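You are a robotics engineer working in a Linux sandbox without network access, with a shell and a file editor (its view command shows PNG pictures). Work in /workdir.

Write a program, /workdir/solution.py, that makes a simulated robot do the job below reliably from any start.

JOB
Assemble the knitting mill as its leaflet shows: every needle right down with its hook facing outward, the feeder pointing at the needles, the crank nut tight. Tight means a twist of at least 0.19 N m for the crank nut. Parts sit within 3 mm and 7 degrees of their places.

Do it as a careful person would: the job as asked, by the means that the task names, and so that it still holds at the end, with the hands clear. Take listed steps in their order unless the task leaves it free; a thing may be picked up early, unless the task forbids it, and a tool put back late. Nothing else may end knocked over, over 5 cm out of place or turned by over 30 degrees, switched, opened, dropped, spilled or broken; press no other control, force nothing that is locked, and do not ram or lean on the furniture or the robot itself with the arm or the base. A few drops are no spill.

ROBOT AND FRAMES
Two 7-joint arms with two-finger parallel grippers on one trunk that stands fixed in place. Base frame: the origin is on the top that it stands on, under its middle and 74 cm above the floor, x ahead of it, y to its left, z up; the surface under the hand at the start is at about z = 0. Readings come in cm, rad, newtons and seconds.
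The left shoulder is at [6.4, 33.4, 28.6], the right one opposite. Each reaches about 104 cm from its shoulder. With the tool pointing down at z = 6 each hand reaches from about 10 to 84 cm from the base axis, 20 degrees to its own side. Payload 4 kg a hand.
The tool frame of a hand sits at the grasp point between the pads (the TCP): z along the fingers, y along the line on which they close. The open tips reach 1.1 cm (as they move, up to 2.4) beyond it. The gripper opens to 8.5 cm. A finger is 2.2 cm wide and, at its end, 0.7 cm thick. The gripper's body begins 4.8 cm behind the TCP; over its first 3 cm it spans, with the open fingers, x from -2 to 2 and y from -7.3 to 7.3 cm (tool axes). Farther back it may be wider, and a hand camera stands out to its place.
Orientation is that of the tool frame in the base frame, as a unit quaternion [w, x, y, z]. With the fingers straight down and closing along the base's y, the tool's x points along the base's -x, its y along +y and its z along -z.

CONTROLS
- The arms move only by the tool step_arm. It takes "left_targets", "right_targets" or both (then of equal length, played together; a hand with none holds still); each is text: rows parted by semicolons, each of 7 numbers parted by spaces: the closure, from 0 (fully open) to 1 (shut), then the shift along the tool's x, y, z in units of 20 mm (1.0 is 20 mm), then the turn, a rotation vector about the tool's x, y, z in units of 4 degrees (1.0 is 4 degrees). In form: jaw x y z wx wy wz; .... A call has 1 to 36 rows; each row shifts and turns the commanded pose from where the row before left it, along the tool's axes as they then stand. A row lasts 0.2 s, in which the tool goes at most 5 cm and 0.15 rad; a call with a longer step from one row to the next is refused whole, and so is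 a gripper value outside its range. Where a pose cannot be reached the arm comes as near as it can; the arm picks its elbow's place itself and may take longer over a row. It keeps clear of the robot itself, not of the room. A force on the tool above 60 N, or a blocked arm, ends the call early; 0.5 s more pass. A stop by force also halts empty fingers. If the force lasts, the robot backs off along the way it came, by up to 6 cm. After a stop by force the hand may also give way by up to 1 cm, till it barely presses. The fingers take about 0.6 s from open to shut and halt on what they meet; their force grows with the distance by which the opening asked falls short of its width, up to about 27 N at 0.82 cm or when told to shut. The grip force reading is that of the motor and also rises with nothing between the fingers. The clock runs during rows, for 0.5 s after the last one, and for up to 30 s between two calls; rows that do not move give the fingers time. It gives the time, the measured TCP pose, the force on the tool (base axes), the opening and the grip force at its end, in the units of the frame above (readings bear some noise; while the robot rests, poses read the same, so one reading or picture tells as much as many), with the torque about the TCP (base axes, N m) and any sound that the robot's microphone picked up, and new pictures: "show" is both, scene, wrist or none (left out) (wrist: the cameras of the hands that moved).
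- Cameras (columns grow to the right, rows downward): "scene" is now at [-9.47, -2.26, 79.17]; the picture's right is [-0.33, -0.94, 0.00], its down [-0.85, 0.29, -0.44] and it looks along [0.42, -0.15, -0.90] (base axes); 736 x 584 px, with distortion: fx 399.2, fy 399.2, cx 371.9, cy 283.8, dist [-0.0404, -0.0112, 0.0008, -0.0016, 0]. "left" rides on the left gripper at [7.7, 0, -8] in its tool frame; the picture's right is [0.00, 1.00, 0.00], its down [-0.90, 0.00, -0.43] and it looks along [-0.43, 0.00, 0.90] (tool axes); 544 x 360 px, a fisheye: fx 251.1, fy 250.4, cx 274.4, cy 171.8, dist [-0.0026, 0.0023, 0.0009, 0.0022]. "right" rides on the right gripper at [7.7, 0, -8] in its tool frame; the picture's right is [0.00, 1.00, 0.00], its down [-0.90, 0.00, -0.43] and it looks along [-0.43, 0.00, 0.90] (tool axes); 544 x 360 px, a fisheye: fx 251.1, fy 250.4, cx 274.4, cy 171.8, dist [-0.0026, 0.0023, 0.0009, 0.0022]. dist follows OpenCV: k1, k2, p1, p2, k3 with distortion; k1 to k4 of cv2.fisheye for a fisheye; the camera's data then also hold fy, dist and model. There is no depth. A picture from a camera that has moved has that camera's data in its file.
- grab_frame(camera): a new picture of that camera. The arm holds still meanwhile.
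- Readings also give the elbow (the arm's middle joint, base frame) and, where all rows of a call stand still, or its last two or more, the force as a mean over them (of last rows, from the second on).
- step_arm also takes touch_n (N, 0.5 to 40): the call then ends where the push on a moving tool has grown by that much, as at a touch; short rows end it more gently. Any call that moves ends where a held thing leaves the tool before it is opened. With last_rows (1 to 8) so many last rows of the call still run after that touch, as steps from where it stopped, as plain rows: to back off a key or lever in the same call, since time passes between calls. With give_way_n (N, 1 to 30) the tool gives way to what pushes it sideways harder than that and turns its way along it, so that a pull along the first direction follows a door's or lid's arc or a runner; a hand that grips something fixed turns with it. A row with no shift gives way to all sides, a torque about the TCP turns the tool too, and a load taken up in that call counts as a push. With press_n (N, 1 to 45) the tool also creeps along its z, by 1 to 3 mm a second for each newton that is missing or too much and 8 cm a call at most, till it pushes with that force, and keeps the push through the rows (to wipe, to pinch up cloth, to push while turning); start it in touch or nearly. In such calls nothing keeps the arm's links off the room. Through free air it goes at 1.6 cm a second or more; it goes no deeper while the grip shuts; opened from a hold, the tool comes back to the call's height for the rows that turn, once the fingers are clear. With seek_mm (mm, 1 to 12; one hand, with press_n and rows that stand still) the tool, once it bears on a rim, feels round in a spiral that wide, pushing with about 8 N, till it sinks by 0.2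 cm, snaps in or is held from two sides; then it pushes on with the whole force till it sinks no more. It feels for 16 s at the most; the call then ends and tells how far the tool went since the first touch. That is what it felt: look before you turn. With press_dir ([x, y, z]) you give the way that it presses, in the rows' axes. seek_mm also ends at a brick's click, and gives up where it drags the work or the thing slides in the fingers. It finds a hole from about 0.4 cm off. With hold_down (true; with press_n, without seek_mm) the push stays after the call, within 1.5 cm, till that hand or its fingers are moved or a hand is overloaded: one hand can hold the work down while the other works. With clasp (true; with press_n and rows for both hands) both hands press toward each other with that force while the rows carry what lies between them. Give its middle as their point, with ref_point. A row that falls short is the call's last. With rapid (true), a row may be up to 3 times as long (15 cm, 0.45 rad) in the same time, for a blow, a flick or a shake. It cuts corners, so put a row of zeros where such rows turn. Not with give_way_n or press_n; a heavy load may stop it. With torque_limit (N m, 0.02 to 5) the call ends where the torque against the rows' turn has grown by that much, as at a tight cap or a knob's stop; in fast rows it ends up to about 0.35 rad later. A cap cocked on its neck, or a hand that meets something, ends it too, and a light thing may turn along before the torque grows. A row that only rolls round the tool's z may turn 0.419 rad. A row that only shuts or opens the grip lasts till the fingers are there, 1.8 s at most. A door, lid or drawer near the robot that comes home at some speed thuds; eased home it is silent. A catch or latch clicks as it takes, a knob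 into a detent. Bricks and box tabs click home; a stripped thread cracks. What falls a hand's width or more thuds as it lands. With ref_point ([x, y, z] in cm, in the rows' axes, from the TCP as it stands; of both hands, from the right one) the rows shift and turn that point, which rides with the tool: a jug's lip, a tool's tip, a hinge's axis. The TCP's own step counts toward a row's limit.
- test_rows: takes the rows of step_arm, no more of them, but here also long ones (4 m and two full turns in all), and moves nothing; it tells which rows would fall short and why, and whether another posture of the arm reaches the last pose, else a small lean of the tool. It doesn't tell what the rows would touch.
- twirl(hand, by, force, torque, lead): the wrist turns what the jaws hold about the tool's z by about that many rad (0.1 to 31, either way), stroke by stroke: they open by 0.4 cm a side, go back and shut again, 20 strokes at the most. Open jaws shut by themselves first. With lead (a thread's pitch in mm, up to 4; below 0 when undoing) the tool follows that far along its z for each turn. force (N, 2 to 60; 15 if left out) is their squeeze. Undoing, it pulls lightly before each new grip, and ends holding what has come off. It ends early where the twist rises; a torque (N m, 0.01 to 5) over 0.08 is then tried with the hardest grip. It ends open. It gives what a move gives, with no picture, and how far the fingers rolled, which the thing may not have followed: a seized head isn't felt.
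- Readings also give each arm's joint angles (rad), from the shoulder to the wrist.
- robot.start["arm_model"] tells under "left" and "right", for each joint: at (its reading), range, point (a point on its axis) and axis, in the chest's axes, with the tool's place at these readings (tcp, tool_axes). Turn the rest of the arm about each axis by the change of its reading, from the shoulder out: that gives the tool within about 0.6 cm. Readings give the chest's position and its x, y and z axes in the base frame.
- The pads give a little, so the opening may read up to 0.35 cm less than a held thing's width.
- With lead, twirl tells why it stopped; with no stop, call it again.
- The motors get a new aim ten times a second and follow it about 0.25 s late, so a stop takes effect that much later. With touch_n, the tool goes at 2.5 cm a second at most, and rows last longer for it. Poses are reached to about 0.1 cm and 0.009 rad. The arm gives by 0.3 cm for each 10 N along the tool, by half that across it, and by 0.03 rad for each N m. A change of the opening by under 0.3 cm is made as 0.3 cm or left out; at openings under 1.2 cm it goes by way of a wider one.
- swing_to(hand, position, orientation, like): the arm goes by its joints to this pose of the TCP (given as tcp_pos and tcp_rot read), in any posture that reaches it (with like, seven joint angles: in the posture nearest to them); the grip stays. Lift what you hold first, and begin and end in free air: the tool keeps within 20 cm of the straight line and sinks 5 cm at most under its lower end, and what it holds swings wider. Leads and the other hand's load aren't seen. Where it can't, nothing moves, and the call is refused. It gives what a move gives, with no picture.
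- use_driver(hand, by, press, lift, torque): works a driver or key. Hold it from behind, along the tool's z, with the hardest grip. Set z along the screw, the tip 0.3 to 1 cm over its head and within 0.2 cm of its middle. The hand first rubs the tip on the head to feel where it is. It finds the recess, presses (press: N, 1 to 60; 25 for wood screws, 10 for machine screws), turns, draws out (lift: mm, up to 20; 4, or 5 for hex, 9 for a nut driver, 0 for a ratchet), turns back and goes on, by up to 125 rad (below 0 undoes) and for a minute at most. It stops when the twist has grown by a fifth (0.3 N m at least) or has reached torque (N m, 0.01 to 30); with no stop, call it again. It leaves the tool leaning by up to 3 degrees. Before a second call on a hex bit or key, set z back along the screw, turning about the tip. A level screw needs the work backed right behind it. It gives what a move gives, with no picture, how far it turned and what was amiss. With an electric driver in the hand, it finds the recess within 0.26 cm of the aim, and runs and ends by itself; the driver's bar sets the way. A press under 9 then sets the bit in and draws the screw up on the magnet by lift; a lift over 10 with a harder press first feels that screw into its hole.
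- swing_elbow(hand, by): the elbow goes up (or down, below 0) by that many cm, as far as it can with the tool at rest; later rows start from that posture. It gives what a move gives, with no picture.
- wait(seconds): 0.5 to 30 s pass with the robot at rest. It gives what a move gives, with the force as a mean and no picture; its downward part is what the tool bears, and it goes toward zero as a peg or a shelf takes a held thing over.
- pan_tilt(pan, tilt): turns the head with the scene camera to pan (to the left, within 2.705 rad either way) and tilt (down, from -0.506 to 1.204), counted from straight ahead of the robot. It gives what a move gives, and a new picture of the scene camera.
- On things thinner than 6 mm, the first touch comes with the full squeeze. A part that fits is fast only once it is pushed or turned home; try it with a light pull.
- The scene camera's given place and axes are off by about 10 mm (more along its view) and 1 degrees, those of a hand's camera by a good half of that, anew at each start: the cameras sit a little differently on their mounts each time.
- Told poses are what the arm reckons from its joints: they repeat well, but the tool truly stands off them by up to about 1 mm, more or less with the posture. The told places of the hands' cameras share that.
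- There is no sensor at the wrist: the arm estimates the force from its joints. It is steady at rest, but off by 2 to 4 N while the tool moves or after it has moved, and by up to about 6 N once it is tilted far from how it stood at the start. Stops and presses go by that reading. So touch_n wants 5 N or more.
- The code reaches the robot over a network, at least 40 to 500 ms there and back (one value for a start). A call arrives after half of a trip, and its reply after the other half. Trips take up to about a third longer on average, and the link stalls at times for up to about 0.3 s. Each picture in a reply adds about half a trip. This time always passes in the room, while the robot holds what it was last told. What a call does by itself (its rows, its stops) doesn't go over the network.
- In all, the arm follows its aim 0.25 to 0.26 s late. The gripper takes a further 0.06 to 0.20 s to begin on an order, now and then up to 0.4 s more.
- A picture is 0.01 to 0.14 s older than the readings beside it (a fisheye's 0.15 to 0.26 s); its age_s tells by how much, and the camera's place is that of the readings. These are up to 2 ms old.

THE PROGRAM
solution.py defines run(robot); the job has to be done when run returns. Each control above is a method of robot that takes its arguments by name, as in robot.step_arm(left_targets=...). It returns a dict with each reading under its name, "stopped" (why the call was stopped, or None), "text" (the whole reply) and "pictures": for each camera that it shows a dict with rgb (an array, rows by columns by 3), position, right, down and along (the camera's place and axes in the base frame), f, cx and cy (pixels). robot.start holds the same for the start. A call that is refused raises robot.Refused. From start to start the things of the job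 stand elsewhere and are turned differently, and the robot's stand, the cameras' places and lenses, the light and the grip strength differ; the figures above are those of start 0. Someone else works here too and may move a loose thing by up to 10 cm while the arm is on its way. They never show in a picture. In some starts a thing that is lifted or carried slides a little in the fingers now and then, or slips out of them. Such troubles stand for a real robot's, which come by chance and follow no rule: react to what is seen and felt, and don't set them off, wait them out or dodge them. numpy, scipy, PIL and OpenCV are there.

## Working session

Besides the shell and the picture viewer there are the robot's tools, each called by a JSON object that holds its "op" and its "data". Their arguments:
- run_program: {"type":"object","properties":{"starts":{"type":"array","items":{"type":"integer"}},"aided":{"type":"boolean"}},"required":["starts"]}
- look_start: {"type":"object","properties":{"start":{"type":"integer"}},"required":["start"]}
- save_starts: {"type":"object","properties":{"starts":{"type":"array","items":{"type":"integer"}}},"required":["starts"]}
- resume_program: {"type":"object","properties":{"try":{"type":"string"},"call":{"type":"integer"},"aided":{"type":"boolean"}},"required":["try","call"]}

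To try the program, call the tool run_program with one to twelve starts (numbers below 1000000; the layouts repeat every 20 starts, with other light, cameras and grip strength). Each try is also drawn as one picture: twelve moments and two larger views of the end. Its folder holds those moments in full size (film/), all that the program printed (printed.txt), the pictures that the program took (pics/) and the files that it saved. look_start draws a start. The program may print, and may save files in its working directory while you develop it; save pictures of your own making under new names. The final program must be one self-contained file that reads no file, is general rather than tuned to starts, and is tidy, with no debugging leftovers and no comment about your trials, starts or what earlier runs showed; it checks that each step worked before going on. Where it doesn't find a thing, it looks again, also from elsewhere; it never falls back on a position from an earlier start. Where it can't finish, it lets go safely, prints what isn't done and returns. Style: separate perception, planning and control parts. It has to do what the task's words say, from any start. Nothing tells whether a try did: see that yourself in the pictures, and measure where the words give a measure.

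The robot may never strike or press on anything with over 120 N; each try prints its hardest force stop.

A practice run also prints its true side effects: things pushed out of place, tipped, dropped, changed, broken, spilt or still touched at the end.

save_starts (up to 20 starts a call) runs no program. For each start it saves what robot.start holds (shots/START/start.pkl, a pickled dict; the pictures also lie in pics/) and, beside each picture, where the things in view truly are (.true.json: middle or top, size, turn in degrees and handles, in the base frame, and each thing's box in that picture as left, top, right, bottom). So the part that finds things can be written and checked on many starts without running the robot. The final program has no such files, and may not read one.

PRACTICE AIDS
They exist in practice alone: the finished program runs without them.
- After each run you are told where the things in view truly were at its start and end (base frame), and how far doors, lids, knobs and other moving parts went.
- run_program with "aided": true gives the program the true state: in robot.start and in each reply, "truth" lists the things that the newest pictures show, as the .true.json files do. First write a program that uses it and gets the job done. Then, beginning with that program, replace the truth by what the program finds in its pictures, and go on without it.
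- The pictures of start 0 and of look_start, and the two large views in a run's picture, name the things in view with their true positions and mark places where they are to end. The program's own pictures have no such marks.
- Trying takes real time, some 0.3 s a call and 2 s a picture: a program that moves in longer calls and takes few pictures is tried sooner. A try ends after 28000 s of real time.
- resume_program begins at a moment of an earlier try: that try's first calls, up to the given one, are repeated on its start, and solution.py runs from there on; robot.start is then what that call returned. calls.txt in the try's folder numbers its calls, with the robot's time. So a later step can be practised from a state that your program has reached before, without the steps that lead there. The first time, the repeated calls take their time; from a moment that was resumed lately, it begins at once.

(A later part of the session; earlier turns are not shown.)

```bash
cd /workdir && ls -la . src tmp | head -120
```

```text
.:
total 44
drwxr-xr-x  8 agent agent 4096 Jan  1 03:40 .
drwxr-xr-x 22 root  root  4096 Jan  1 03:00 ..
drwxr-xr-x  2 agent agent 4096 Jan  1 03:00 pics
drwxr-xr-x 10 agent agent 4096 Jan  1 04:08 runs
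drwxr-xr-x 22 agent agent 4096 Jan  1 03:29 shots
-rw-r--r--  1 agent agent 6034 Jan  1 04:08 solution.py
drwxr-xr-x  2 agent agent 4096 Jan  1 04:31 src
drwxr-xr-x  3 agent agent 4096 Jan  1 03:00 start0
drwxr-xr-x  2 agent agent 4096 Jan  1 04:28 tmp

src:
total 64
drwxr-xr-x 2 agent agent  4096 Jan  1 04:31 .
drwxr-xr-x 8 agent agent  4096 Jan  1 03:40 ..
-rw-r--r-- 1 agent agent  8629 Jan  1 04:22 a_geometry.py
-rw-r--r-- 1 agent agent  7919 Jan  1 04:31 b_kit.py
-rw-r--r-- 1 agent agent 15362 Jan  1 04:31 c_perception.py
-rw-r--r-- 1 agent agent  9339 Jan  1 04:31 d_planning.py
-rw-r--r-- 1 agent agent  6553 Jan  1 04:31 e_control.py

tmp:
total 31812
drwxr-xr-x 2 agent agent    4096 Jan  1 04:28 .
drwxr-xr-x 8 agent agent    4096 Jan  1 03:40 ..
-rw-r--r-- 1 agent agent 1230346 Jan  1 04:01 a.png
-rw-r--r-- 1 agent agent 2807310 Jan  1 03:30 all.png
-rw-r--r-- 1 agent agent  337849 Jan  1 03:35 b.png
-rw-r--r-- 1 agent agent 1212461 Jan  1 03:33 c.png
-rw-r--r-- 1 agent agent    1628 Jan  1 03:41 cal2.json
-rw-r--r-- 1 agent agent    1587 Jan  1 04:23 dev.py
-rw-r--r-- 1 agent agent     937 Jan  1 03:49 exp_common.py
-rw-r--r-- 1 agent agent    1075 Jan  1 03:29 geo.py
-rw-r--r-- 1 agent agent    1163 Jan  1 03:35 kin0.py
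-rw-r--r-- 1 agent agent 1093703 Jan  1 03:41 left.png
-rw-r--r-- 1 agent agent     943 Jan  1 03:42 left2.json
-rw-r--r-- 1 agent agent    2407 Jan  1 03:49 lib0.py
-rw-r--r-- 1 agent agent 2571917 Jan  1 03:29 m0.png
-rw-r--r-- 1 agent agent 2561375 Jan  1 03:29 m1.png
-rw-r--r-- 1 agent agent    2167 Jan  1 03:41 m1.py
-rw-r--r-- 1 agent agent 2388819 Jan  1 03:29 m2.png
-rw-r--r-- 1 agent agent    2581 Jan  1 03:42 m2.py
-rw-r--r-- 1 agent agent 2535635 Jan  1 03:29 m3.png
-rw-r--r-- 1 agent agent    1940 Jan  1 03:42 m3.py
-rw-r--r-- 1 agent agent 2585495 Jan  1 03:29 m4.png
-rw-r--r-- 1 agent agent    2651 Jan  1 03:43 m4.py
-rw-r--r-- 1 agent agent    7426 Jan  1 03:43 meas.py
-rw-r--r-- 1 agent agent     764 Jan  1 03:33 mont.py
-rw-r--r-- 1 agent agent 1131597 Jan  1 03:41 right.png
-rw-r--r-- 1 agent agent    1130 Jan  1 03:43 right2.json
-rw-r--r-- 1 agent agent  686991 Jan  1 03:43 s.png
-rw-r--r-- 1 agent agent  368192 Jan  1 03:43 t.png
-rw-r--r-- 1 agent agent     750 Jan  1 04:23 t1.py
-rw-r--r-- 1 agent agent     529 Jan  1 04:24 t2.py
-rw-r--r-- 1 agent agent    1295 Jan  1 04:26 t3.py
-rw-r--r-- 1 agent agent     614 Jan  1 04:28 t4.py
-rw-r--r-- 1 agent agent 1107527 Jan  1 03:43 u.png
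-rw-r--r-- 1 agent agent 2546875 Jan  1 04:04 v001.png
-rw-r--r-- 1 agent agent  982949 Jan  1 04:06 v003.png
-rw-r--r-- 1 agent agent  615678 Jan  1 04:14 v004.png
-rw-r--r-- 1 agent agent 1907228 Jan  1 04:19 v005.png
-rw-r--r-- 1 agent agent 1288568 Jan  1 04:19 v006.png
-rw-r--r-- 1 agent agent  647886 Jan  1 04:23 v007.png
-rw-r--r-- 1 agent agent 1275391 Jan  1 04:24 v008.png
-rw-r--r-- 1 agent agent  556210 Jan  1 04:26 v009.png
```

```bash
cd /workdir && cat src/a_geometry.py src/b_kit.py
```

```text
"""Assembles the knitting mill in the leaflet's order: cam ring, needle cylinder, crank, crank
nut, twelve needles, feeder mast, yarn feeder.

Parts are found by their colour and then measured by fitting their edges in the hand cameras'
pictures. A held part and its seat are measured in one picture, so that the arm's own errors drop
out; the last centimetres go by touch. Each step is checked before the next one begins.
"""
from collections import namedtuple
from functools import cached_property, lru_cache
from itertools import product

import cv2
import numpy as np
from scipy.ndimage import gaussian_filter1d
from scipy.optimize import least_squares
from scipy.spatial.transform import Rotation

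# ======================================================================================
# Geometry. Lengths are in cm, angles in degrees, poses are 4 x 4 matrices.
# ======================================================================================

UP = np.array([0.0, 0.0, 1.0])


def pose(position=(0, 0, 0), yaw=0.0):
    c, s = np.cos(np.radians(yaw)), np.sin(np.radians(yaw))
    x, y, z = position
    return np.array([[c, -s, 0, x], [s, c, 0, y], [0, 0, 1, z], [0, 0, 0, 1.0]])


def shift(x=0.0, y=0.0, z=0.0):
    return pose((x, y, z))


def twist(step):
    """The pose given by a shift (three numbers) and a rotation vector (three more)."""
    result = np.eye(4)
    result[:3, :3] = cv2.Rodrigues(np.radians(np.asarray(step[3:6], float)))[0]
    result[:3, 3] = step[:3]
    return result


def turn(x=0.0, y=0.0, z=0.0):
    return twist([0, 0, 0, x, y, z])


def untwist(frame):
    return np.r_[frame[:3, 3], np.degrees(Rotation.from_matrix(frame[:3, :3]).as_rotvec())]


def inverse(frame):
    result = np.eye(4)
    result[:3, :3] = frame[:3, :3].T
    result[:3, 3] = -frame[:3, :3].T @ frame[:3, 3]
    return result


def apply(frame, points):
    return np.asarray(points, float) @ frame[:3, :3].T + frame[:3, 3]


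def from_axes(axes, position):
    """The pose with these three, not quite square, axes."""
    left, _, right = np.linalg.svd(np.array(axes, float).T)
    result = pose(position)
    result[:3, :3] = left @ right
    return result


def yaw_of(frame):
    return np.degrees(np.arctan2(frame[1, 0] - frame[0, 1], frame[0, 0] + frame[1, 1]))


def tilt_of(frame):
    return np.degrees(np.arccos(np.clip(frame[2, 2], -1, 1)))


def wrap(angle, period=360.0):
    return (angle + period / 2) % period - period / 2


def unit(vectors):
    vectors = np.asarray(vectors, float)
    return vectors / np.maximum(np.linalg.norm(vectors, axis=-1, keepdims=True), 1e-12)


def distance(a, b):
    return float(np.linalg.norm(a[:3, 3] - b[:3, 3]))


def angle_between(a, b):
    return float(np.linalg.norm(untwist(inverse(a) @ b)[3:]))


def at_height(xy, z):
    return np.c_[xy, np.broadcast_to(z, len(xy))]


class Circle:
    def __init__(self, radius, centre=(0, 0)):
        self.radius, self.centre = radius, np.array(centre, float)

    def depth(self, xy):
        """How far points lie inside the outline."""
        return self.radius - np.linalg.norm(xy - self.centre, axis=-1)

    def points_at(self, angles):
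        normals = np.c_[np.cos(angles), np.sin(angles)]
        return self.centre + self.radius * normals, normals

    def samples(self, spacing):
        """Points on the outline and their outward normals."""
        count = max(8, int(round(2 * np.pi * self.radius / spacing / 4)) * 4)
        return self.points_at((np.arange(count) + 0.5) * 2 * np.pi / count)

    def contour(self, spacing):
        return self.samples(spacing)[0]

    def flanks(self, eye):
        """Where the outline's wall ends as seen from an eye."""
        away = eye[:2] - self.centre
        span = np.arccos(min(1.0, self.radius / max(np.linalg.norm(away), 1e-6)))
        return self.points_at(np.arctan2(away[1], away[0]) + np.array([-span, span]))[0]


class Polygon:
    """A convex outline, counterclockwise."""

    def __init__(self, corners):
        self.corners = np.array(corners, float)
        self.sides = np.roll(self.corners, -1, 0) - self.corners
        self.lengths = np.linalg.norm(self.sides, axis=1)
        self.normals = unit(self.sides[:, ::-1] * [1, -1])
        self.offsets = (self.normals * self.corners).sum(1)
        self.centre = self.corners.mean(0)
        self.radius = np.linalg.norm(self.corners - self.centre, axis=1).max()

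    def depth(self, xy):
        return (self.offsets - xy @ self.normals.T).min(-1)

    def samples(self, spacing):
        counts = np.maximum(2, np.round(self.lengths / spacing)).astype(int)
        spare = np.minimum(0.33, 0.8 * spacing / self.lengths)
        along = np.concatenate([np.linspace(s, 1 - s, n) for s, n in zip(spare, counts)])
        side = np.repeat(np.arange(len(counts)), counts)
        return self.corners[side] + along[:, None] * self.sides[side], self.normals[side]

    def contour(self, spacing):
        return np.vstack([self.corners, self.samples(spacing)[0]])

    def flanks(self, eye):
        facing = self.normals @ eye[:2] > self.offsets
        return self.corners[facing != np.roll(facing, 1)]


def rectangle(length, width, centre=(0, 0), yaw=0.0):
    corners = np.array([[-1, -1], [1, -1], [1, 1], [-1, 1]]) * [length / 2, width / 2]
    return Polygon(corners @ pose(yaw=yaw)[:2, :2].T + centre)


def square(side, centre=(0, 0)):
    return rectangle(side, side, centre)


class Prism:
    """An outline drawn up from one height to another, with holes right through."""

    def __init__(self, outline, bottom, top, holes=()):
        self.outline, self.bottom, self.top, self.holes = outline, bottom, top, holes

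    def depth(self, points):
        """How far points lie inside; outside it is negative and no more than the true gap."""
        depth = np.minimum(points[..., 2] - self.bottom, self.top - points[..., 2])
        depth = np.minimum(depth, self.outline.depth(points[..., :2]))
        for hole in self.holes:
            depth = np.minimum(depth, -hole.depth(points[..., :2]))
        return depth

    def hides(self, points, eye, margin):
        """Whether the lines of sight from the points to the eye come within a margin of it."""
        sight = eye - points
        slope = np.where(np.abs(sight[:, 2]) < 1e-9, 1e-9, sight[:, 2])
        levels = np.array([[self.bottom - margin], [self.top + margin]])
        slab = np.sort((levels - points[:, 2]) / slope, axis=0)
        flat = np.maximum((sight[:, :2] ** 2).sum(1), 1e-9)
        offset = self.outline.centre - points[:, :2]
        nearest = (offset * sight[:, :2]).sum(1) / flat
        chord = nearest ** 2 - ((offset ** 2).sum(1) - (self.outline.radius + 0.3) ** 2) / flat
        half = np.sqrt(np.maximum(chord, 0))
        first = np.maximum(np.maximum(slab[0], nearest - half), 0)
        last = np.minimum(np.minimum(slab[1], nearest + half), 1)
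        crossing = first < last
        hidden = np.zeros(len(points), bool)
        if crossing.any():
            steps = np.linspace(first[crossing], last[crossing], 18)[1:-1, :, None]
            trail = points[crossing] + steps * sight[crossing]
            hidden[crossing] = (self.depth(trail) > -margin).any(0)
        return hidden

    def edges(self, eye, spacing):
        """Points on the rims and flanks that an eye can tell apart, and their directions."""
        height = self.top - self.bottom
        for outline, outward in [(self.outline, 1)] + [(hole, -1) for hole in self.holes]:
            xy, normals = outline.samples(spacing)
            along = at_height(normals[:, ::-1] * [-1, 1], 0)
            for z, upward in ((self.top, 1), (self.bottom, -1)):
                points = at_height(xy, z)
                wall = outward * height * (unit(eye - points)[:, :2] * normals).sum(1) / spacing
                distinct = (wall > 0.7) | ((wall < 0.1) & (upward * (eye[2] - z) > 0))
                yield points[distinct], along[distinct]
        for xy in self.outline.flanks(eye):
            sight = unit(eye - [*xy, self.bottom + height / 2])
            count = int(height * np.hypot(sight[0], sight[1]) / spacing)
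            levels = np.linspace(self.bottom, self.top, count + 1)[1:-1]
            yield at_height(np.tile(xy, (len(levels), 1)), levels), np.tile(UP, (len(levels), 1))

    def surface(self, spacing):
        """Points on its walls."""
        xy = np.vstack([outline.contour(spacing) for outline in (self.outline, *self.holes)])
        levels = np.linspace(self.bottom, self.top, 2 + int((self.top - self.bottom) / spacing))
        return np.vstack([at_height(xy, z) for z in levels])


# ======================================================================================
# The kit. A part's frame lies on its underside, with z up as the part stands in the mill.
# ======================================================================================

Pinch = namedtuple("Pinch", "frame width bite effort")
Body = namedtuple("Body", "part place")
DOWN = turn(y=180)


def pinch(point, closing, width, bite, effort=0.0):
    """Where the pads take a part from above: the middle of their contact, the direction in which
    they close, the part's width there, how far the tips reach past, and how unwelcome it is."""
    return Pinch(pose(point, closing - 90) @ DOWN, width, bite, effort)


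def wall_pinches(radius, z, width, bite):
    return [pinch(apply(turn(z=angle), [radius, 0, z]), angle, width, bite)
            for angle in range(0, 360, 30)]


class Part:
    """A rigid shape. Marks are outlines seen on it, each with its height; period is the turn
    about z after which it looks the same."""

    def __init__(self, name, solids, marks=(), colour=None, period=360, pinches=(), grain=0.6):
        self.name, self.solids, self.marks = name, solids, marks
        self.colour, self.period, self.pinches = colour, period, pinches
        self.cloud = np.vstack([solid.surface(grain) for solid in solids])
        self.middle = (self.cloud.min(0) + self.cloud.max(0)) / 2
        self.radius = np.linalg.norm(self.cloud - self.middle, axis=1).max()

    @cached_property
    def bulk(self):
        """Points spread through its first solid."""
        wall = self.solids[0].surface(self.radius)
        ticks = np.linspace(wall.min(0), wall.max(0), 12)[1:-1].T
        points = np.array(list(product(*ticks)))
        return points[self.solids[0].depth(points) > 0.1]

    def depth(self, points):
        return np.max([solid.depth(points) for solid in self.solids], axis=0)

    def hides(self, points, eye, margin):
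        sight = unit(eye - points)
        near = np.linalg.norm(np.cross(self.middle - points, sight), axis=1) < self.radius + 0.3
        hidden = np.zeros(len(points), bool)
        if near.any():
            hidden[near] = np.any([s.hides(points[near], eye, margin) for s in self.solids], axis=0)
        return hidden

    def edges(self, eye, spacing):
        found = [edge for solid in self.solids for edge in solid.edges(eye, spacing)]
        for outline, z in self.marks:
            xy, normals = outline.samples(spacing)
            found.append((at_height(xy, z), at_height(normals[:, ::-1] * [-1, 1], 0)))
        return [np.vstack(column) for column in zip(*found)]


BOARD_TOP = 1.1
BASE_HEIGHT = 3.2
SLOT_ANGLES = range(0, 360, 30)
SLOTS = [turn(z=angle) @ shift(4.8, 0, 2.1) for angle in SLOT_ANGLES]
RACK_HOLES = [pose((x, y, 0), -90) for x in (-6.75, -2.25, 2.25, 6.75) for y in (-5, 0, 5)]

# The base's frame lies on its top, in the middle of the disc, with the mast's socket toward +y.
SOCKET, SHAFT = (0, 9.2), (0, -12.8)
BASE = Part("base", [Prism(rectangle(15, 27, (0, -2.4)), -BASE_HEIGHT, 0),
                     Prism(Circle(5.78), 0, 0.4),
                     Prism(square(5.3), 0.4, 2.4, [Circle(2.0)]),
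                     Prism(square(2.35, SOCKET), 0, 1.8, [square(1.3, SOCKET)]),
                     Prism(Circle(0.88, SHAFT), 0, 0.85),
                     Prism(square(1.0, SHAFT), 0.85, 1.9),
                     Prism(Circle(0.3, SHAFT), 1.9, 3.4)], colour="cream", grain=0.8)
RING = Part("cam ring", [Prism(Circle(6.8), 0, 2.6, [Circle(5.85)])],
            colour="teal", period=0, pinches=wall_pinches(6.28, 1.8, 1.05, 0.85))
CYLINDER = Part("needle cylinder", [Prism(Circle(5.67), 0, 5.6, [Circle(3.9)]),
                                    Prism(Circle(4.7), 0, 2.0, [square(5.35)])],
                marks=[(rectangle(0.97, 0.67, slot[:2, 3], yaw_of(slot)), 5.6) for slot in SLOTS],
                colour="pink", period=90, pinches=wall_pinches(4.71, 4.4, 1.93, 1.2))
CRANK = Part("crank", [Prism(rectangle(6.39, 2.13, (2.045, 0)), 0, 1.2, [square(1.14)]),
                       Prism(Circle(0.78, (4.48, 0)), 1.2, 3.8)],
             colour="teal", pinches=[pinch((0.2, 0, 0.75), 90, 2.13, 0.45)])
NUT = Part("crank nut", [Prism(Circle(1.21), 0, 1.5, [Circle(0.33)])], colour="brass", period=0,
           pinches=[pinch((0, 0, 0.95), angle, 2.4, 0.55) for angle in range(0, 180, 30)])
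NEEDLE = Part("needle", [Prism(rectangle(0.9, 0.6), 0, 7.75)], grain=0.5,
              pinches=[pinch((0, 0, 6.3), 90, 0.6, 1.4), pinch((0, 0, 6.6), 0, 0.9, 1.2, 2.0)])
MAST = Part("feeder mast", [Prism(square(1.2), 0, 8.55), Prism(square(0.8), 8.55, 9.7)], period=90,
            pinches=[pinch((0, 0, 7.0), angle, 1.2, 1.5) for angle in (0, 90)])
FEEDER = Part("yarn feeder", [Prism(Polygon([(-1.07, -1.07), (1.05, -1.07), (3.16, -0.37),
                                             (3.16, 0.37), (1.05, 1.07), (-1.07, 1.07)]),
                                    0, 1.2, [square(0.92), Circle(0.24, (2.4, 0))])],
              colour="red", pinches=[pinch((0, 0, 0.75), 90, 2.14, 0.45)])
RACK = Part("needle rack", [Prism(rectangle(17.5, 14), 0, 2.0)], colour="wood", period=180,
            grain=1.0)
HOLDER = Part("mast holder", [Prism(square(2.4), 0, 1.6)])
MAST_IN_HOLDER = Part(HOLDER.name, HOLDER.solids + MAST.solids, colour="wood", period=90)

# The base stands between stops on a board. The leaflet leans back behind the board, and the hands
# keep to the room above the board; all of this is given in the base's frame.
BOARD = Part("board", [Prism(rectangle(34.6, 80.6, (1.5, -3.2)), -4.3, -BASE_HEIGHT)], grain=4)
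STOPS = Part("stops", [Prism(square(3.4, (x, y)), -BASE_HEIGHT, -2.0)
                       for x in (-6.7, 6.7) for y in (-15.1, 10.3)], grain=1.0)
TABLE = Part("table", [Prism(rectangle(80, 120), -8, -4.3)], grain=10)
UNSEEN = Part("things not yet seen", [Prism(rectangle(46, 84, (-3, -3)), -4, 7)], grain=10)
LEAFLET = Part("leaflet", [Prism(rectangle(6, 52, (3, 0)), 0, 33)], grain=4)
LEAFLET_PLACE = shift(20.8, -6, -4.3) @ turn(y=23)
BOUNDS = Part("bounds", [Prism(rectangle(10, 130, (44, 0)), -5, 90),
                         Prism(rectangle(100, 10, (0, -64)), -5, 90)], grain=15)

# The robot's own columns, in its frame.
TRUNK = Part("trunk", [Prism(Circle(5.0, (6, side * 33)), 0, 20) for side in (1, -1)]
             + [Prism(Circle(7.0, (6, side * 33)), 20, 35) for side in (1, -1)]
             + [Prism(rectangle(22, 9, (-2, 0)), 0, 16), Prism(square(12, (-5, 0)), 16, 85)],
             grain=2)
# Wrist and camera, in the tool frame.
WRIST = Part("wrist", [Prism(Circle(4.7), -36, -9), Prism(rectangle(17, 5, (2, 0)), -12.5, -7.3)],
             grain=1.5)


def tip_reach(opening):
    """How far the fingertips reach beyond the TCP."""
    return np.sqrt(5.75 ** 2 - (opening / 2 - 0.57) ** 2) - 3.3


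@lru_cache(maxsize=None)
def fingers(opening):
    """The fingers and their links in the tool frame."""
    tip, inner = tip_reach(opening), opening / 2
    solids = [Prism(rectangle(4, 2 * min(inner + 4.6, 7.3)), -4.8, max(tip - 5.8, -4.7)),
              Prism(rectangle(4, 12.4 + 0.26 * opening), -10, -4.8)]
    steps = ((2.2, 0.7, 0.9, 0), (2.2, 1.2, 3.9, 0.9), (2.8, 3.1, 6.0, 3.9))
    for side, (width, thickness, back, front) in product((1, -1), steps):
        outline = rectangle(width, thickness, (0, side * (inner + thickness / 2)))
        solids.append(Prism(outline, tip - back, tip - front))
    return Part("fingers", solids, grain=0.8)


def hand(tool, opening):
    return [Body(fingers(round(opening, 1)), tool), Body(WRIST, tool)]


def link(start, end):
    """An arm's link between two joints."""
    along = unit(end - start)
    across = unit(np.cross(along, [1.0, 0.1, 0.0]))
    part = Part("link", [Prism(Circle(6.0), -5, np.linalg.norm(end - start) + 5)], grain=4)
    return Body(part, from_axes([across, np.cross(along, across), along], start))
```

```bash
cd /workdir && cat src/c_perception.py
```

```text
# ======================================================================================
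# Perception
# ======================================================================================

Fit = namedtuple("Fit", "place quality count")

# Hue from, hue to, least and greatest saturation, least brightness.
COLOURS = {"teal": (165, 200, 0.36, 1.0, 0.07), "pink": (322, 357, 0.24, 0.8, 0.12),
           "red": (355, 375, 0.5, 1.0, 0.15), "brass": (30, 56, 0.58, 1.0, 0.13),
           "wood": (26, 54, 0.23, 0.6, 0.25), "cream": (0, 360, 0.0, 0.24, 0.68)}

# How far a fit may go from its guess: along x, y, z in cm, about x, y, z in degrees.
FREE = (1.0, 1.0, 1.0, 8.0, 8.0, 15.0)
LEVEL = (1.0, 1.0, 0.3, 0.02, 0.02, 15.0)
FLAT = (1.0, 1.0, 0.01, 0.02, 0.02, 15.0)


def told_camera(picture):
    return from_axes([picture[key] for key in ("right", "down", "along")], picture["position"])


def unhidden(points, eye, bodies, margin=-0.03):
    """Which points an eye can see past the bodies."""
    shown = np.ones(len(points), bool)
    for part, place in bodies:
        back = inverse(place)
        shown[shown] = ~part.hides(apply(back, points[shown]), apply(back, eye), margin)
    return shown


class View:
    """A picture with its camera's pose and, for a hand camera, the fingers in front of it."""

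    def __init__(self, picture, camera, own_fingers=None):
        self.picture, self.camera, self.fingers = picture, camera, own_fingers
        self.rgb = np.ascontiguousarray(picture["rgb"], np.float32) / 255
        self.light = self.rgb ** 2.2
        self.fisheye = picture["model"] == "fisheye"
        self.focal = np.array([picture["f"], picture["fy"]])
        self.centre = np.array([picture["cx"], picture["cy"]])

    @property
    def tool(self):
        return self.fingers.place

    @property
    def eye(self):
        return self.camera[:3, 3]

    def scale(self, point):
        """Pixels to the cm at a point."""
        return self.focal[0] / np.linalg.norm(point - self.eye)

    def project(self, points):
        local, k = apply(inverse(self.camera), points), self.picture["dist"]
        if self.fisheye:
            off_axis = np.maximum(np.linalg.norm(local[..., :2], axis=-1, keepdims=True), 1e-9)
            angle = np.arctan2(off_axis, local[..., 2:])
            flat = local[..., :2] / off_axis * angle * np.polyval([*k[::-1], 1], angle ** 2)
        else:
            flat = local[..., :2] / np.maximum(local[..., 2:], 1e-6)
            spread = np.minimum((flat ** 2).sum(-1, keepdims=True), 2)
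            flat = flat * np.polyval([k[4], k[1], k[0], 1], spread)
        return self.centre + self.focal * flat

    def gradients(self, points):
        """How the points' pixels change as they move along x, y and z."""
        pixels = self.project(points)
        return np.stack([self.project(points + step) - pixels for step in np.eye(3) / 100], -1) * 100

    def ray(self, pixel):
        flat = (np.asarray(pixel) - self.centre) / self.focal
        angle = max(np.linalg.norm(flat), 1e-9)
        forward = angle / np.tan(angle) if self.fisheye else 1.0
        return self.camera[:3, :3] @ unit([*flat, forward])

    def shows(self, points, bodies):
        """Which points lie in the picture with none of the bodies, nor the hand, in front."""
        pixels = self.project(points)
        shown = np.all((pixels > 8) & (pixels < np.array(self.rgb.shape[1::-1]) - 9), axis=1)
        shown &= np.linalg.norm((pixels - self.centre) / self.focal, axis=1) < 1.03
        if self.fingers:
            shown[shown] = unhidden(points[shown], self.eye, [self.fingers], 0.12)
        shown[shown] = unhidden(points[shown], self.eye, bodies)
        return shown

    def edges(self, part, place, others):
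        """The visible edges of a part: points in its frame and their directions."""
        spacing = 3.5 / self.scale(apply(place, part.middle))
        local, along = part.edges(apply(inverse(place), self.eye), spacing)
        shown = self.shows(apply(place, local), [Body(part, place), *others])
        return local[shown], along[shown]

    def normals(self, place, local, along):
        """The pixels of edge points and the directions across the edges there."""
        pixels = self.project(apply(place, local))
        ahead = self.project(apply(place, local + along / 100))
        return pixels, unit(ahead - pixels)[:, ::-1] * [1, -1]

    @cached_property
    def hsv(self):
        return cv2.cvtColor(cv2.GaussianBlur(self.rgb, (0, 0), 0.6), cv2.COLOR_RGB2HSV)

    def mask(self, colour):
        first, last, least, greatest, darkest = COLOURS[colour]
        hue, saturation, value = cv2.split(self.hsv)
        if colour == "cream":
            darkest *= np.percentile(value, 99)
        return (((hue - first) % 360 <= last - first) & (saturation >= least)
                & (saturation <= greatest) & (value > darkest))

    @cached_property
    def structure(self):
        soft = cv2.GaussianBlur(self.rgb, (0, 0), 0.9)
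        across, down = (cv2.Sobel(soft, -1, *order) / 8 for order in ((1, 0), (0, 1)))
        return np.dstack([(a * b).sum(2) for a, b in ((across, across), (across, down), (down, down))])

    def edginess(self, pixels, normals):
        """From 0 to 1, how much the picture looks like edges with these normals at the pixels."""
        xx, xy, yy = cv2.split(cv2.remap(self.structure, pixels.astype(np.float32), None,
                                         cv2.INTER_LINEAR))
        x, y = normals.T.astype(np.float32)
        across = np.maximum(xx * x * x + 2 * xy * x * y + yy * y * y, 0)
        strength = np.maximum(np.sqrt(across) - 1.5 * np.sqrt(np.maximum(xx + yy - across, 0)), 0)
        return strength / (strength + 0.025)

    def edge_offsets(self, pixels, normals, reach):
        """How far along their normals the picture's edges lie from the pixels (nan for none).
        Only in linear light does the steepest place lie on the true edge."""
        steps = np.arange(-reach - 1.5, reach + 1.51, 0.25)
        line = pixels[:, None] + steps[None, :, None] * normals[:, None]
        aside = 0.7 * normals[:, None, ::-1] * [1, -1]
        profile = sum(cv2.remap(self.light, (line + side).astype(np.float32), None, cv2.INTER_CUBIC)
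                      for side in (aside, -aside)) / 2
        slope = 4 * np.linalg.norm(gaussian_filter1d(profile, 2.4, 1, 1, mode="nearest"), axis=2)
        contrast = slope / np.sqrt(np.maximum(profile.mean(2), 0) + 0.01)
        before, middle, after = slope[:, :-2], slope[:, 1:-1], slope[:, 2:]
        peaks = (middle >= after) & (middle > before) & (contrast[:, 1:-1] > 0.022)
        nearness = np.exp(-0.5 * (steps[1:-1] / reach) ** 2) * (np.abs(steps[1:-1]) <= reach)
        merit = peaks * np.sqrt(contrast[:, 1:-1]) * nearness
        best = np.arange(len(pixels)), merit.argmax(1)
        bend = np.minimum(before[best] - 2 * middle[best] + after[best], -1e-9)
        offsets = steps[1:-1][best[1]] + 0.125 * (before[best] - after[best]) / bend
        return np.where(merit[best] > 0, offsets, np.nan)


def fit(view, part, guess, others, slack=FLAT, axes=None, focus=None, reaches=(4, 2.5, 1.5, 1.5)):
    """Moves a part until its edges lie on those in the picture. The slack is given along and
    about axes, by default the robot's at the part's middle. Edges near a focus count most. The
    quality is the share of the visible edge points that then lie on an edge."""
    axes = pose(apply(guess, part.middle)) if axes is None else axes
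    stiffness = np.diag((0.8 / np.array(slack)) ** 2)
    step, place = np.zeros(6), guess
    for round_, reach in enumerate(reaches):
        if round_ in (0, 2):
            local, along = view.edges(part, place, others)
        if len(local) < 6:
            return Fit(guess, 0.0, len(local))
        offsets = view.edge_offsets(*view.normals(place, local, along), reach)
        seen = np.isfinite(offsets)
        offsets, points = offsets[seen], apply(place, local[seen])
        normals = view.normals(place, local[seen], along[seen])[1]
        pull = np.einsum("ni,nij->nj", normals, view.gradients(points)) @ axes[:3, :3]
        slopes = np.c_[pull, np.radians(np.cross(apply(inverse(axes), points), pull))]
        weights = 1 if focus is None else 1 / (1 + ((points - focus) ** 2).sum(1) / 16)
        change = np.zeros(6)
        for scale in np.geomspace(reach, reach / 4, 8):
            weighted = slopes.T * weights / (1 + ((offsets - slopes @ change) / scale) ** 2)
            change = np.linalg.solve(weighted @ slopes + stiffness,
                                     weighted @ offsets - stiffness @ step)
        step = step + change
        place = axes @ twist(step) @ inverse(axes) @ guess
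    return Fit(place, np.sum(np.abs(offsets - slopes @ change) < 0.7) / len(local), len(local))


def search(view, part, guess, others, radius, yaws=(0,)):
    """The place, within a radius and turned by one of the yaws, that best matches the edges in the
    picture, and its score."""
    middle = apply(guess, part.middle)
    ticks = np.linspace(-radius, radius, 2 * int(np.ceil(radius * view.scale(middle) / 1.6)) + 1)
    grid = np.array([xy for xy in product(ticks, ticks) if np.hypot(*xy) <= radius * 1.01])
    best = 0.0, guess
    for yaw in yaws:
        place = pose(middle, yaw) @ pose(-middle) @ guess
        local, along = view.edges(part, place, others)
        if len(local) < 6:
            continue
        sparse = slice(None, None, 1 + len(local) // 200)
        local, along = local[sparse], along[sparse]
        pixels, normals = view.normals(place, local, along)
        moves = view.gradients(apply(place, local))[:, :, :2]
        spots = pixels + (grid @ moves.reshape(-1, 2).T).reshape(len(grid), -1, 2)
        scores = view.edginess(spots, normals).sum(1) / (len(local) + 5)
        if scores.max() > best[0]:
            best = scores.max(), shift(*grid[scores.argmax()]) @ place
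    return best[1], best[0]


def yaws_to_try(view, part, place):
    step = np.degrees(3.5 / (part.radius * view.scale(apply(place, part.middle))))
    return wrap(np.arange(0, max(part.period, 1), np.clip(step, 3, 15)), max(part.period, 1))


def colour_share(view, part, place, others):
    """The share of the part's visible bulk that has its colour in the picture."""
    points = apply(place, part.bulk)
    columns, rows = np.round(view.project(points[view.shows(points, others)])).astype(int).T
    return view.mask(part.colour)[rows, columns].sum() / max(len(rows), 1)


class Scene:
    """Where the base and the other things are believed to be."""

    def __init__(self):
        self.base = None
        self.things = {}

    def fixtures(self):
        if self.base is None:
            return {}
        fixed = {part.name: Body(part, self.base) for part in (TABLE, BOARD, STOPS, BASE)}
        return {**fixed, LEAFLET.name: Body(LEAFLET, self.base @ LEAFLET_PLACE)}

    def __getitem__(self, name):
        return {**self.fixtures(), **self.things}[name]

    def note(self, name, part, place):
        """Takes in a new measurement. What stands on the board goes with the base."""
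        if part is not BASE:
            self.things[name] = Body(part, place)
            return
        if self.base is not None:
            moved = place @ inverse(self.base)
            self.things = {key: Body(body.part, moved @ body.place)
                           for key, body in self.things.items()}
        self.base = place

    def bodies(self, *without):
        known = {**self.fixtures(), **self.things}
        return [body for name, body in known.items() if name not in without]

    def screens(self, *without):
        """The bodies that can hide something from a camera."""
        return self.bodies(TABLE.name, BOARD.name, *without)

    def floor(self, point, *without):
        """The height of the flat top under a point."""
        tops = [place[2, 3] + part.solids[0].top for part, place in self.bodies(*without)
                if part is TABLE or part in (BOARD, BASE, RACK)
                and part.solids[0].outline.depth(apply(inverse(place), point)[:2]) > 0]
        return max(tops, default=BOARD_TOP)


def guesses(view, part, scene, name):
    """Rough places for a part, from the patches of its colour that have about its size."""
    mask = cv2.morphologyEx(view.mask(part.colour).astype(np.uint8), cv2.MORPH_CLOSE, np.ones((3, 3)))
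    _, _, stats, centres = cv2.connectedComponentsWithStats(mask)
    rise = part.middle[2] - part.cloud[:, 2].min()
    for centre, area in zip(centres[1:], stats[1:, cv2.CC_STAT_AREA]):
        ray = view.ray(centre)
        if area < 12 or ray[2] > -0.3:
            continue
        middle = view.eye + ray * (BOARD_TOP + rise - view.eye[2]) / ray[2]
        middle += ray * (scene.floor(middle, name) + rise - middle[2]) / ray[2]
        guess = pose(middle - part.middle)
        outline = cv2.convexHull(view.project(apply(guess, part.cloud)).astype(np.float32))
        behind = [body for body in scene.bodies() if body.part is LEAFLET]
        if 0.1 < area / cv2.contourArea(outline) < 1.6 and view.shows(middle[None], behind)[0]:
            yield guess


def measure(view, part, guess, scene, name, radius):
    """Fits a loose part that lies within a radius of the guess, turned any way."""
    others = scene.screens(name)
    yaws = yaws_to_try(view, part, guess)
    if part is CYLINDER:
        guess, radius = search(view, part, guess, others, radius, yaws[::6])[0], 0.4
    guess, _ = search(view, part, guess, others, radius, yaws)
    return fit(view, part, guess, others, LEVEL)


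def find(view, part, scene, name=None):
    """All places in the picture where the part may be, the best first."""
    name = name or part.name
    fits = [measure(view, part, guess, scene, name, 0.8 + 0.25 * part.radius)
            for guess in guesses(view, part, scene, name)]
    return sorted((found for found in fits if found.quality > 0.3
                   and colour_share(view, part, found.place, scene.screens(name)) > 0.4),
                  key=lambda found: -found.quality)


def track(view, scene, name, radius, others=(), yaws=(0,), focus=None, slack=LEVEL):
    """Fits a known thing again near where it was."""
    part, guess = scene[name]
    others = [*scene.screens(name), *others]
    guess, _ = search(view, part, guess, others, radius, yaws)
    return fit(view, part, guess, others, slack, focus=focus)


def camera_mount(views, sightings, mount):
    """Where a camera sits on its hand, and where the base stands, from fits of the base in views
    with the hand turned in different ways. The base's known height fixes the camera's."""
    relative = [inverse(view.camera) @ place for view, place in zip(views, sightings)]

    def unpack(x):
        return mount @ twist(x[:6]), pose((x[6], x[7], BOARD_TOP + BASE_HEIGHT), x[8])

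    def misfit(x):
        new_mount, base = unpack(x)
        errors = [untwist(inverse(base) @ view.tool @ new_mount @ seen) / ([0.04] * 3 + [0.15] * 3)
                  for view, seen in zip(views, relative)]
        return np.r_[np.ravel(errors), x[:6] / ([0.6] * 3 + [0.7] * 3)]

    first = [0] * 6 + [*sightings[0][:2, 3], yaw_of(sightings[0])]
    result = least_squares(misfit, first, loss="soft_l1")
    return *unpack(result.x), np.abs(result.fun).max()
```

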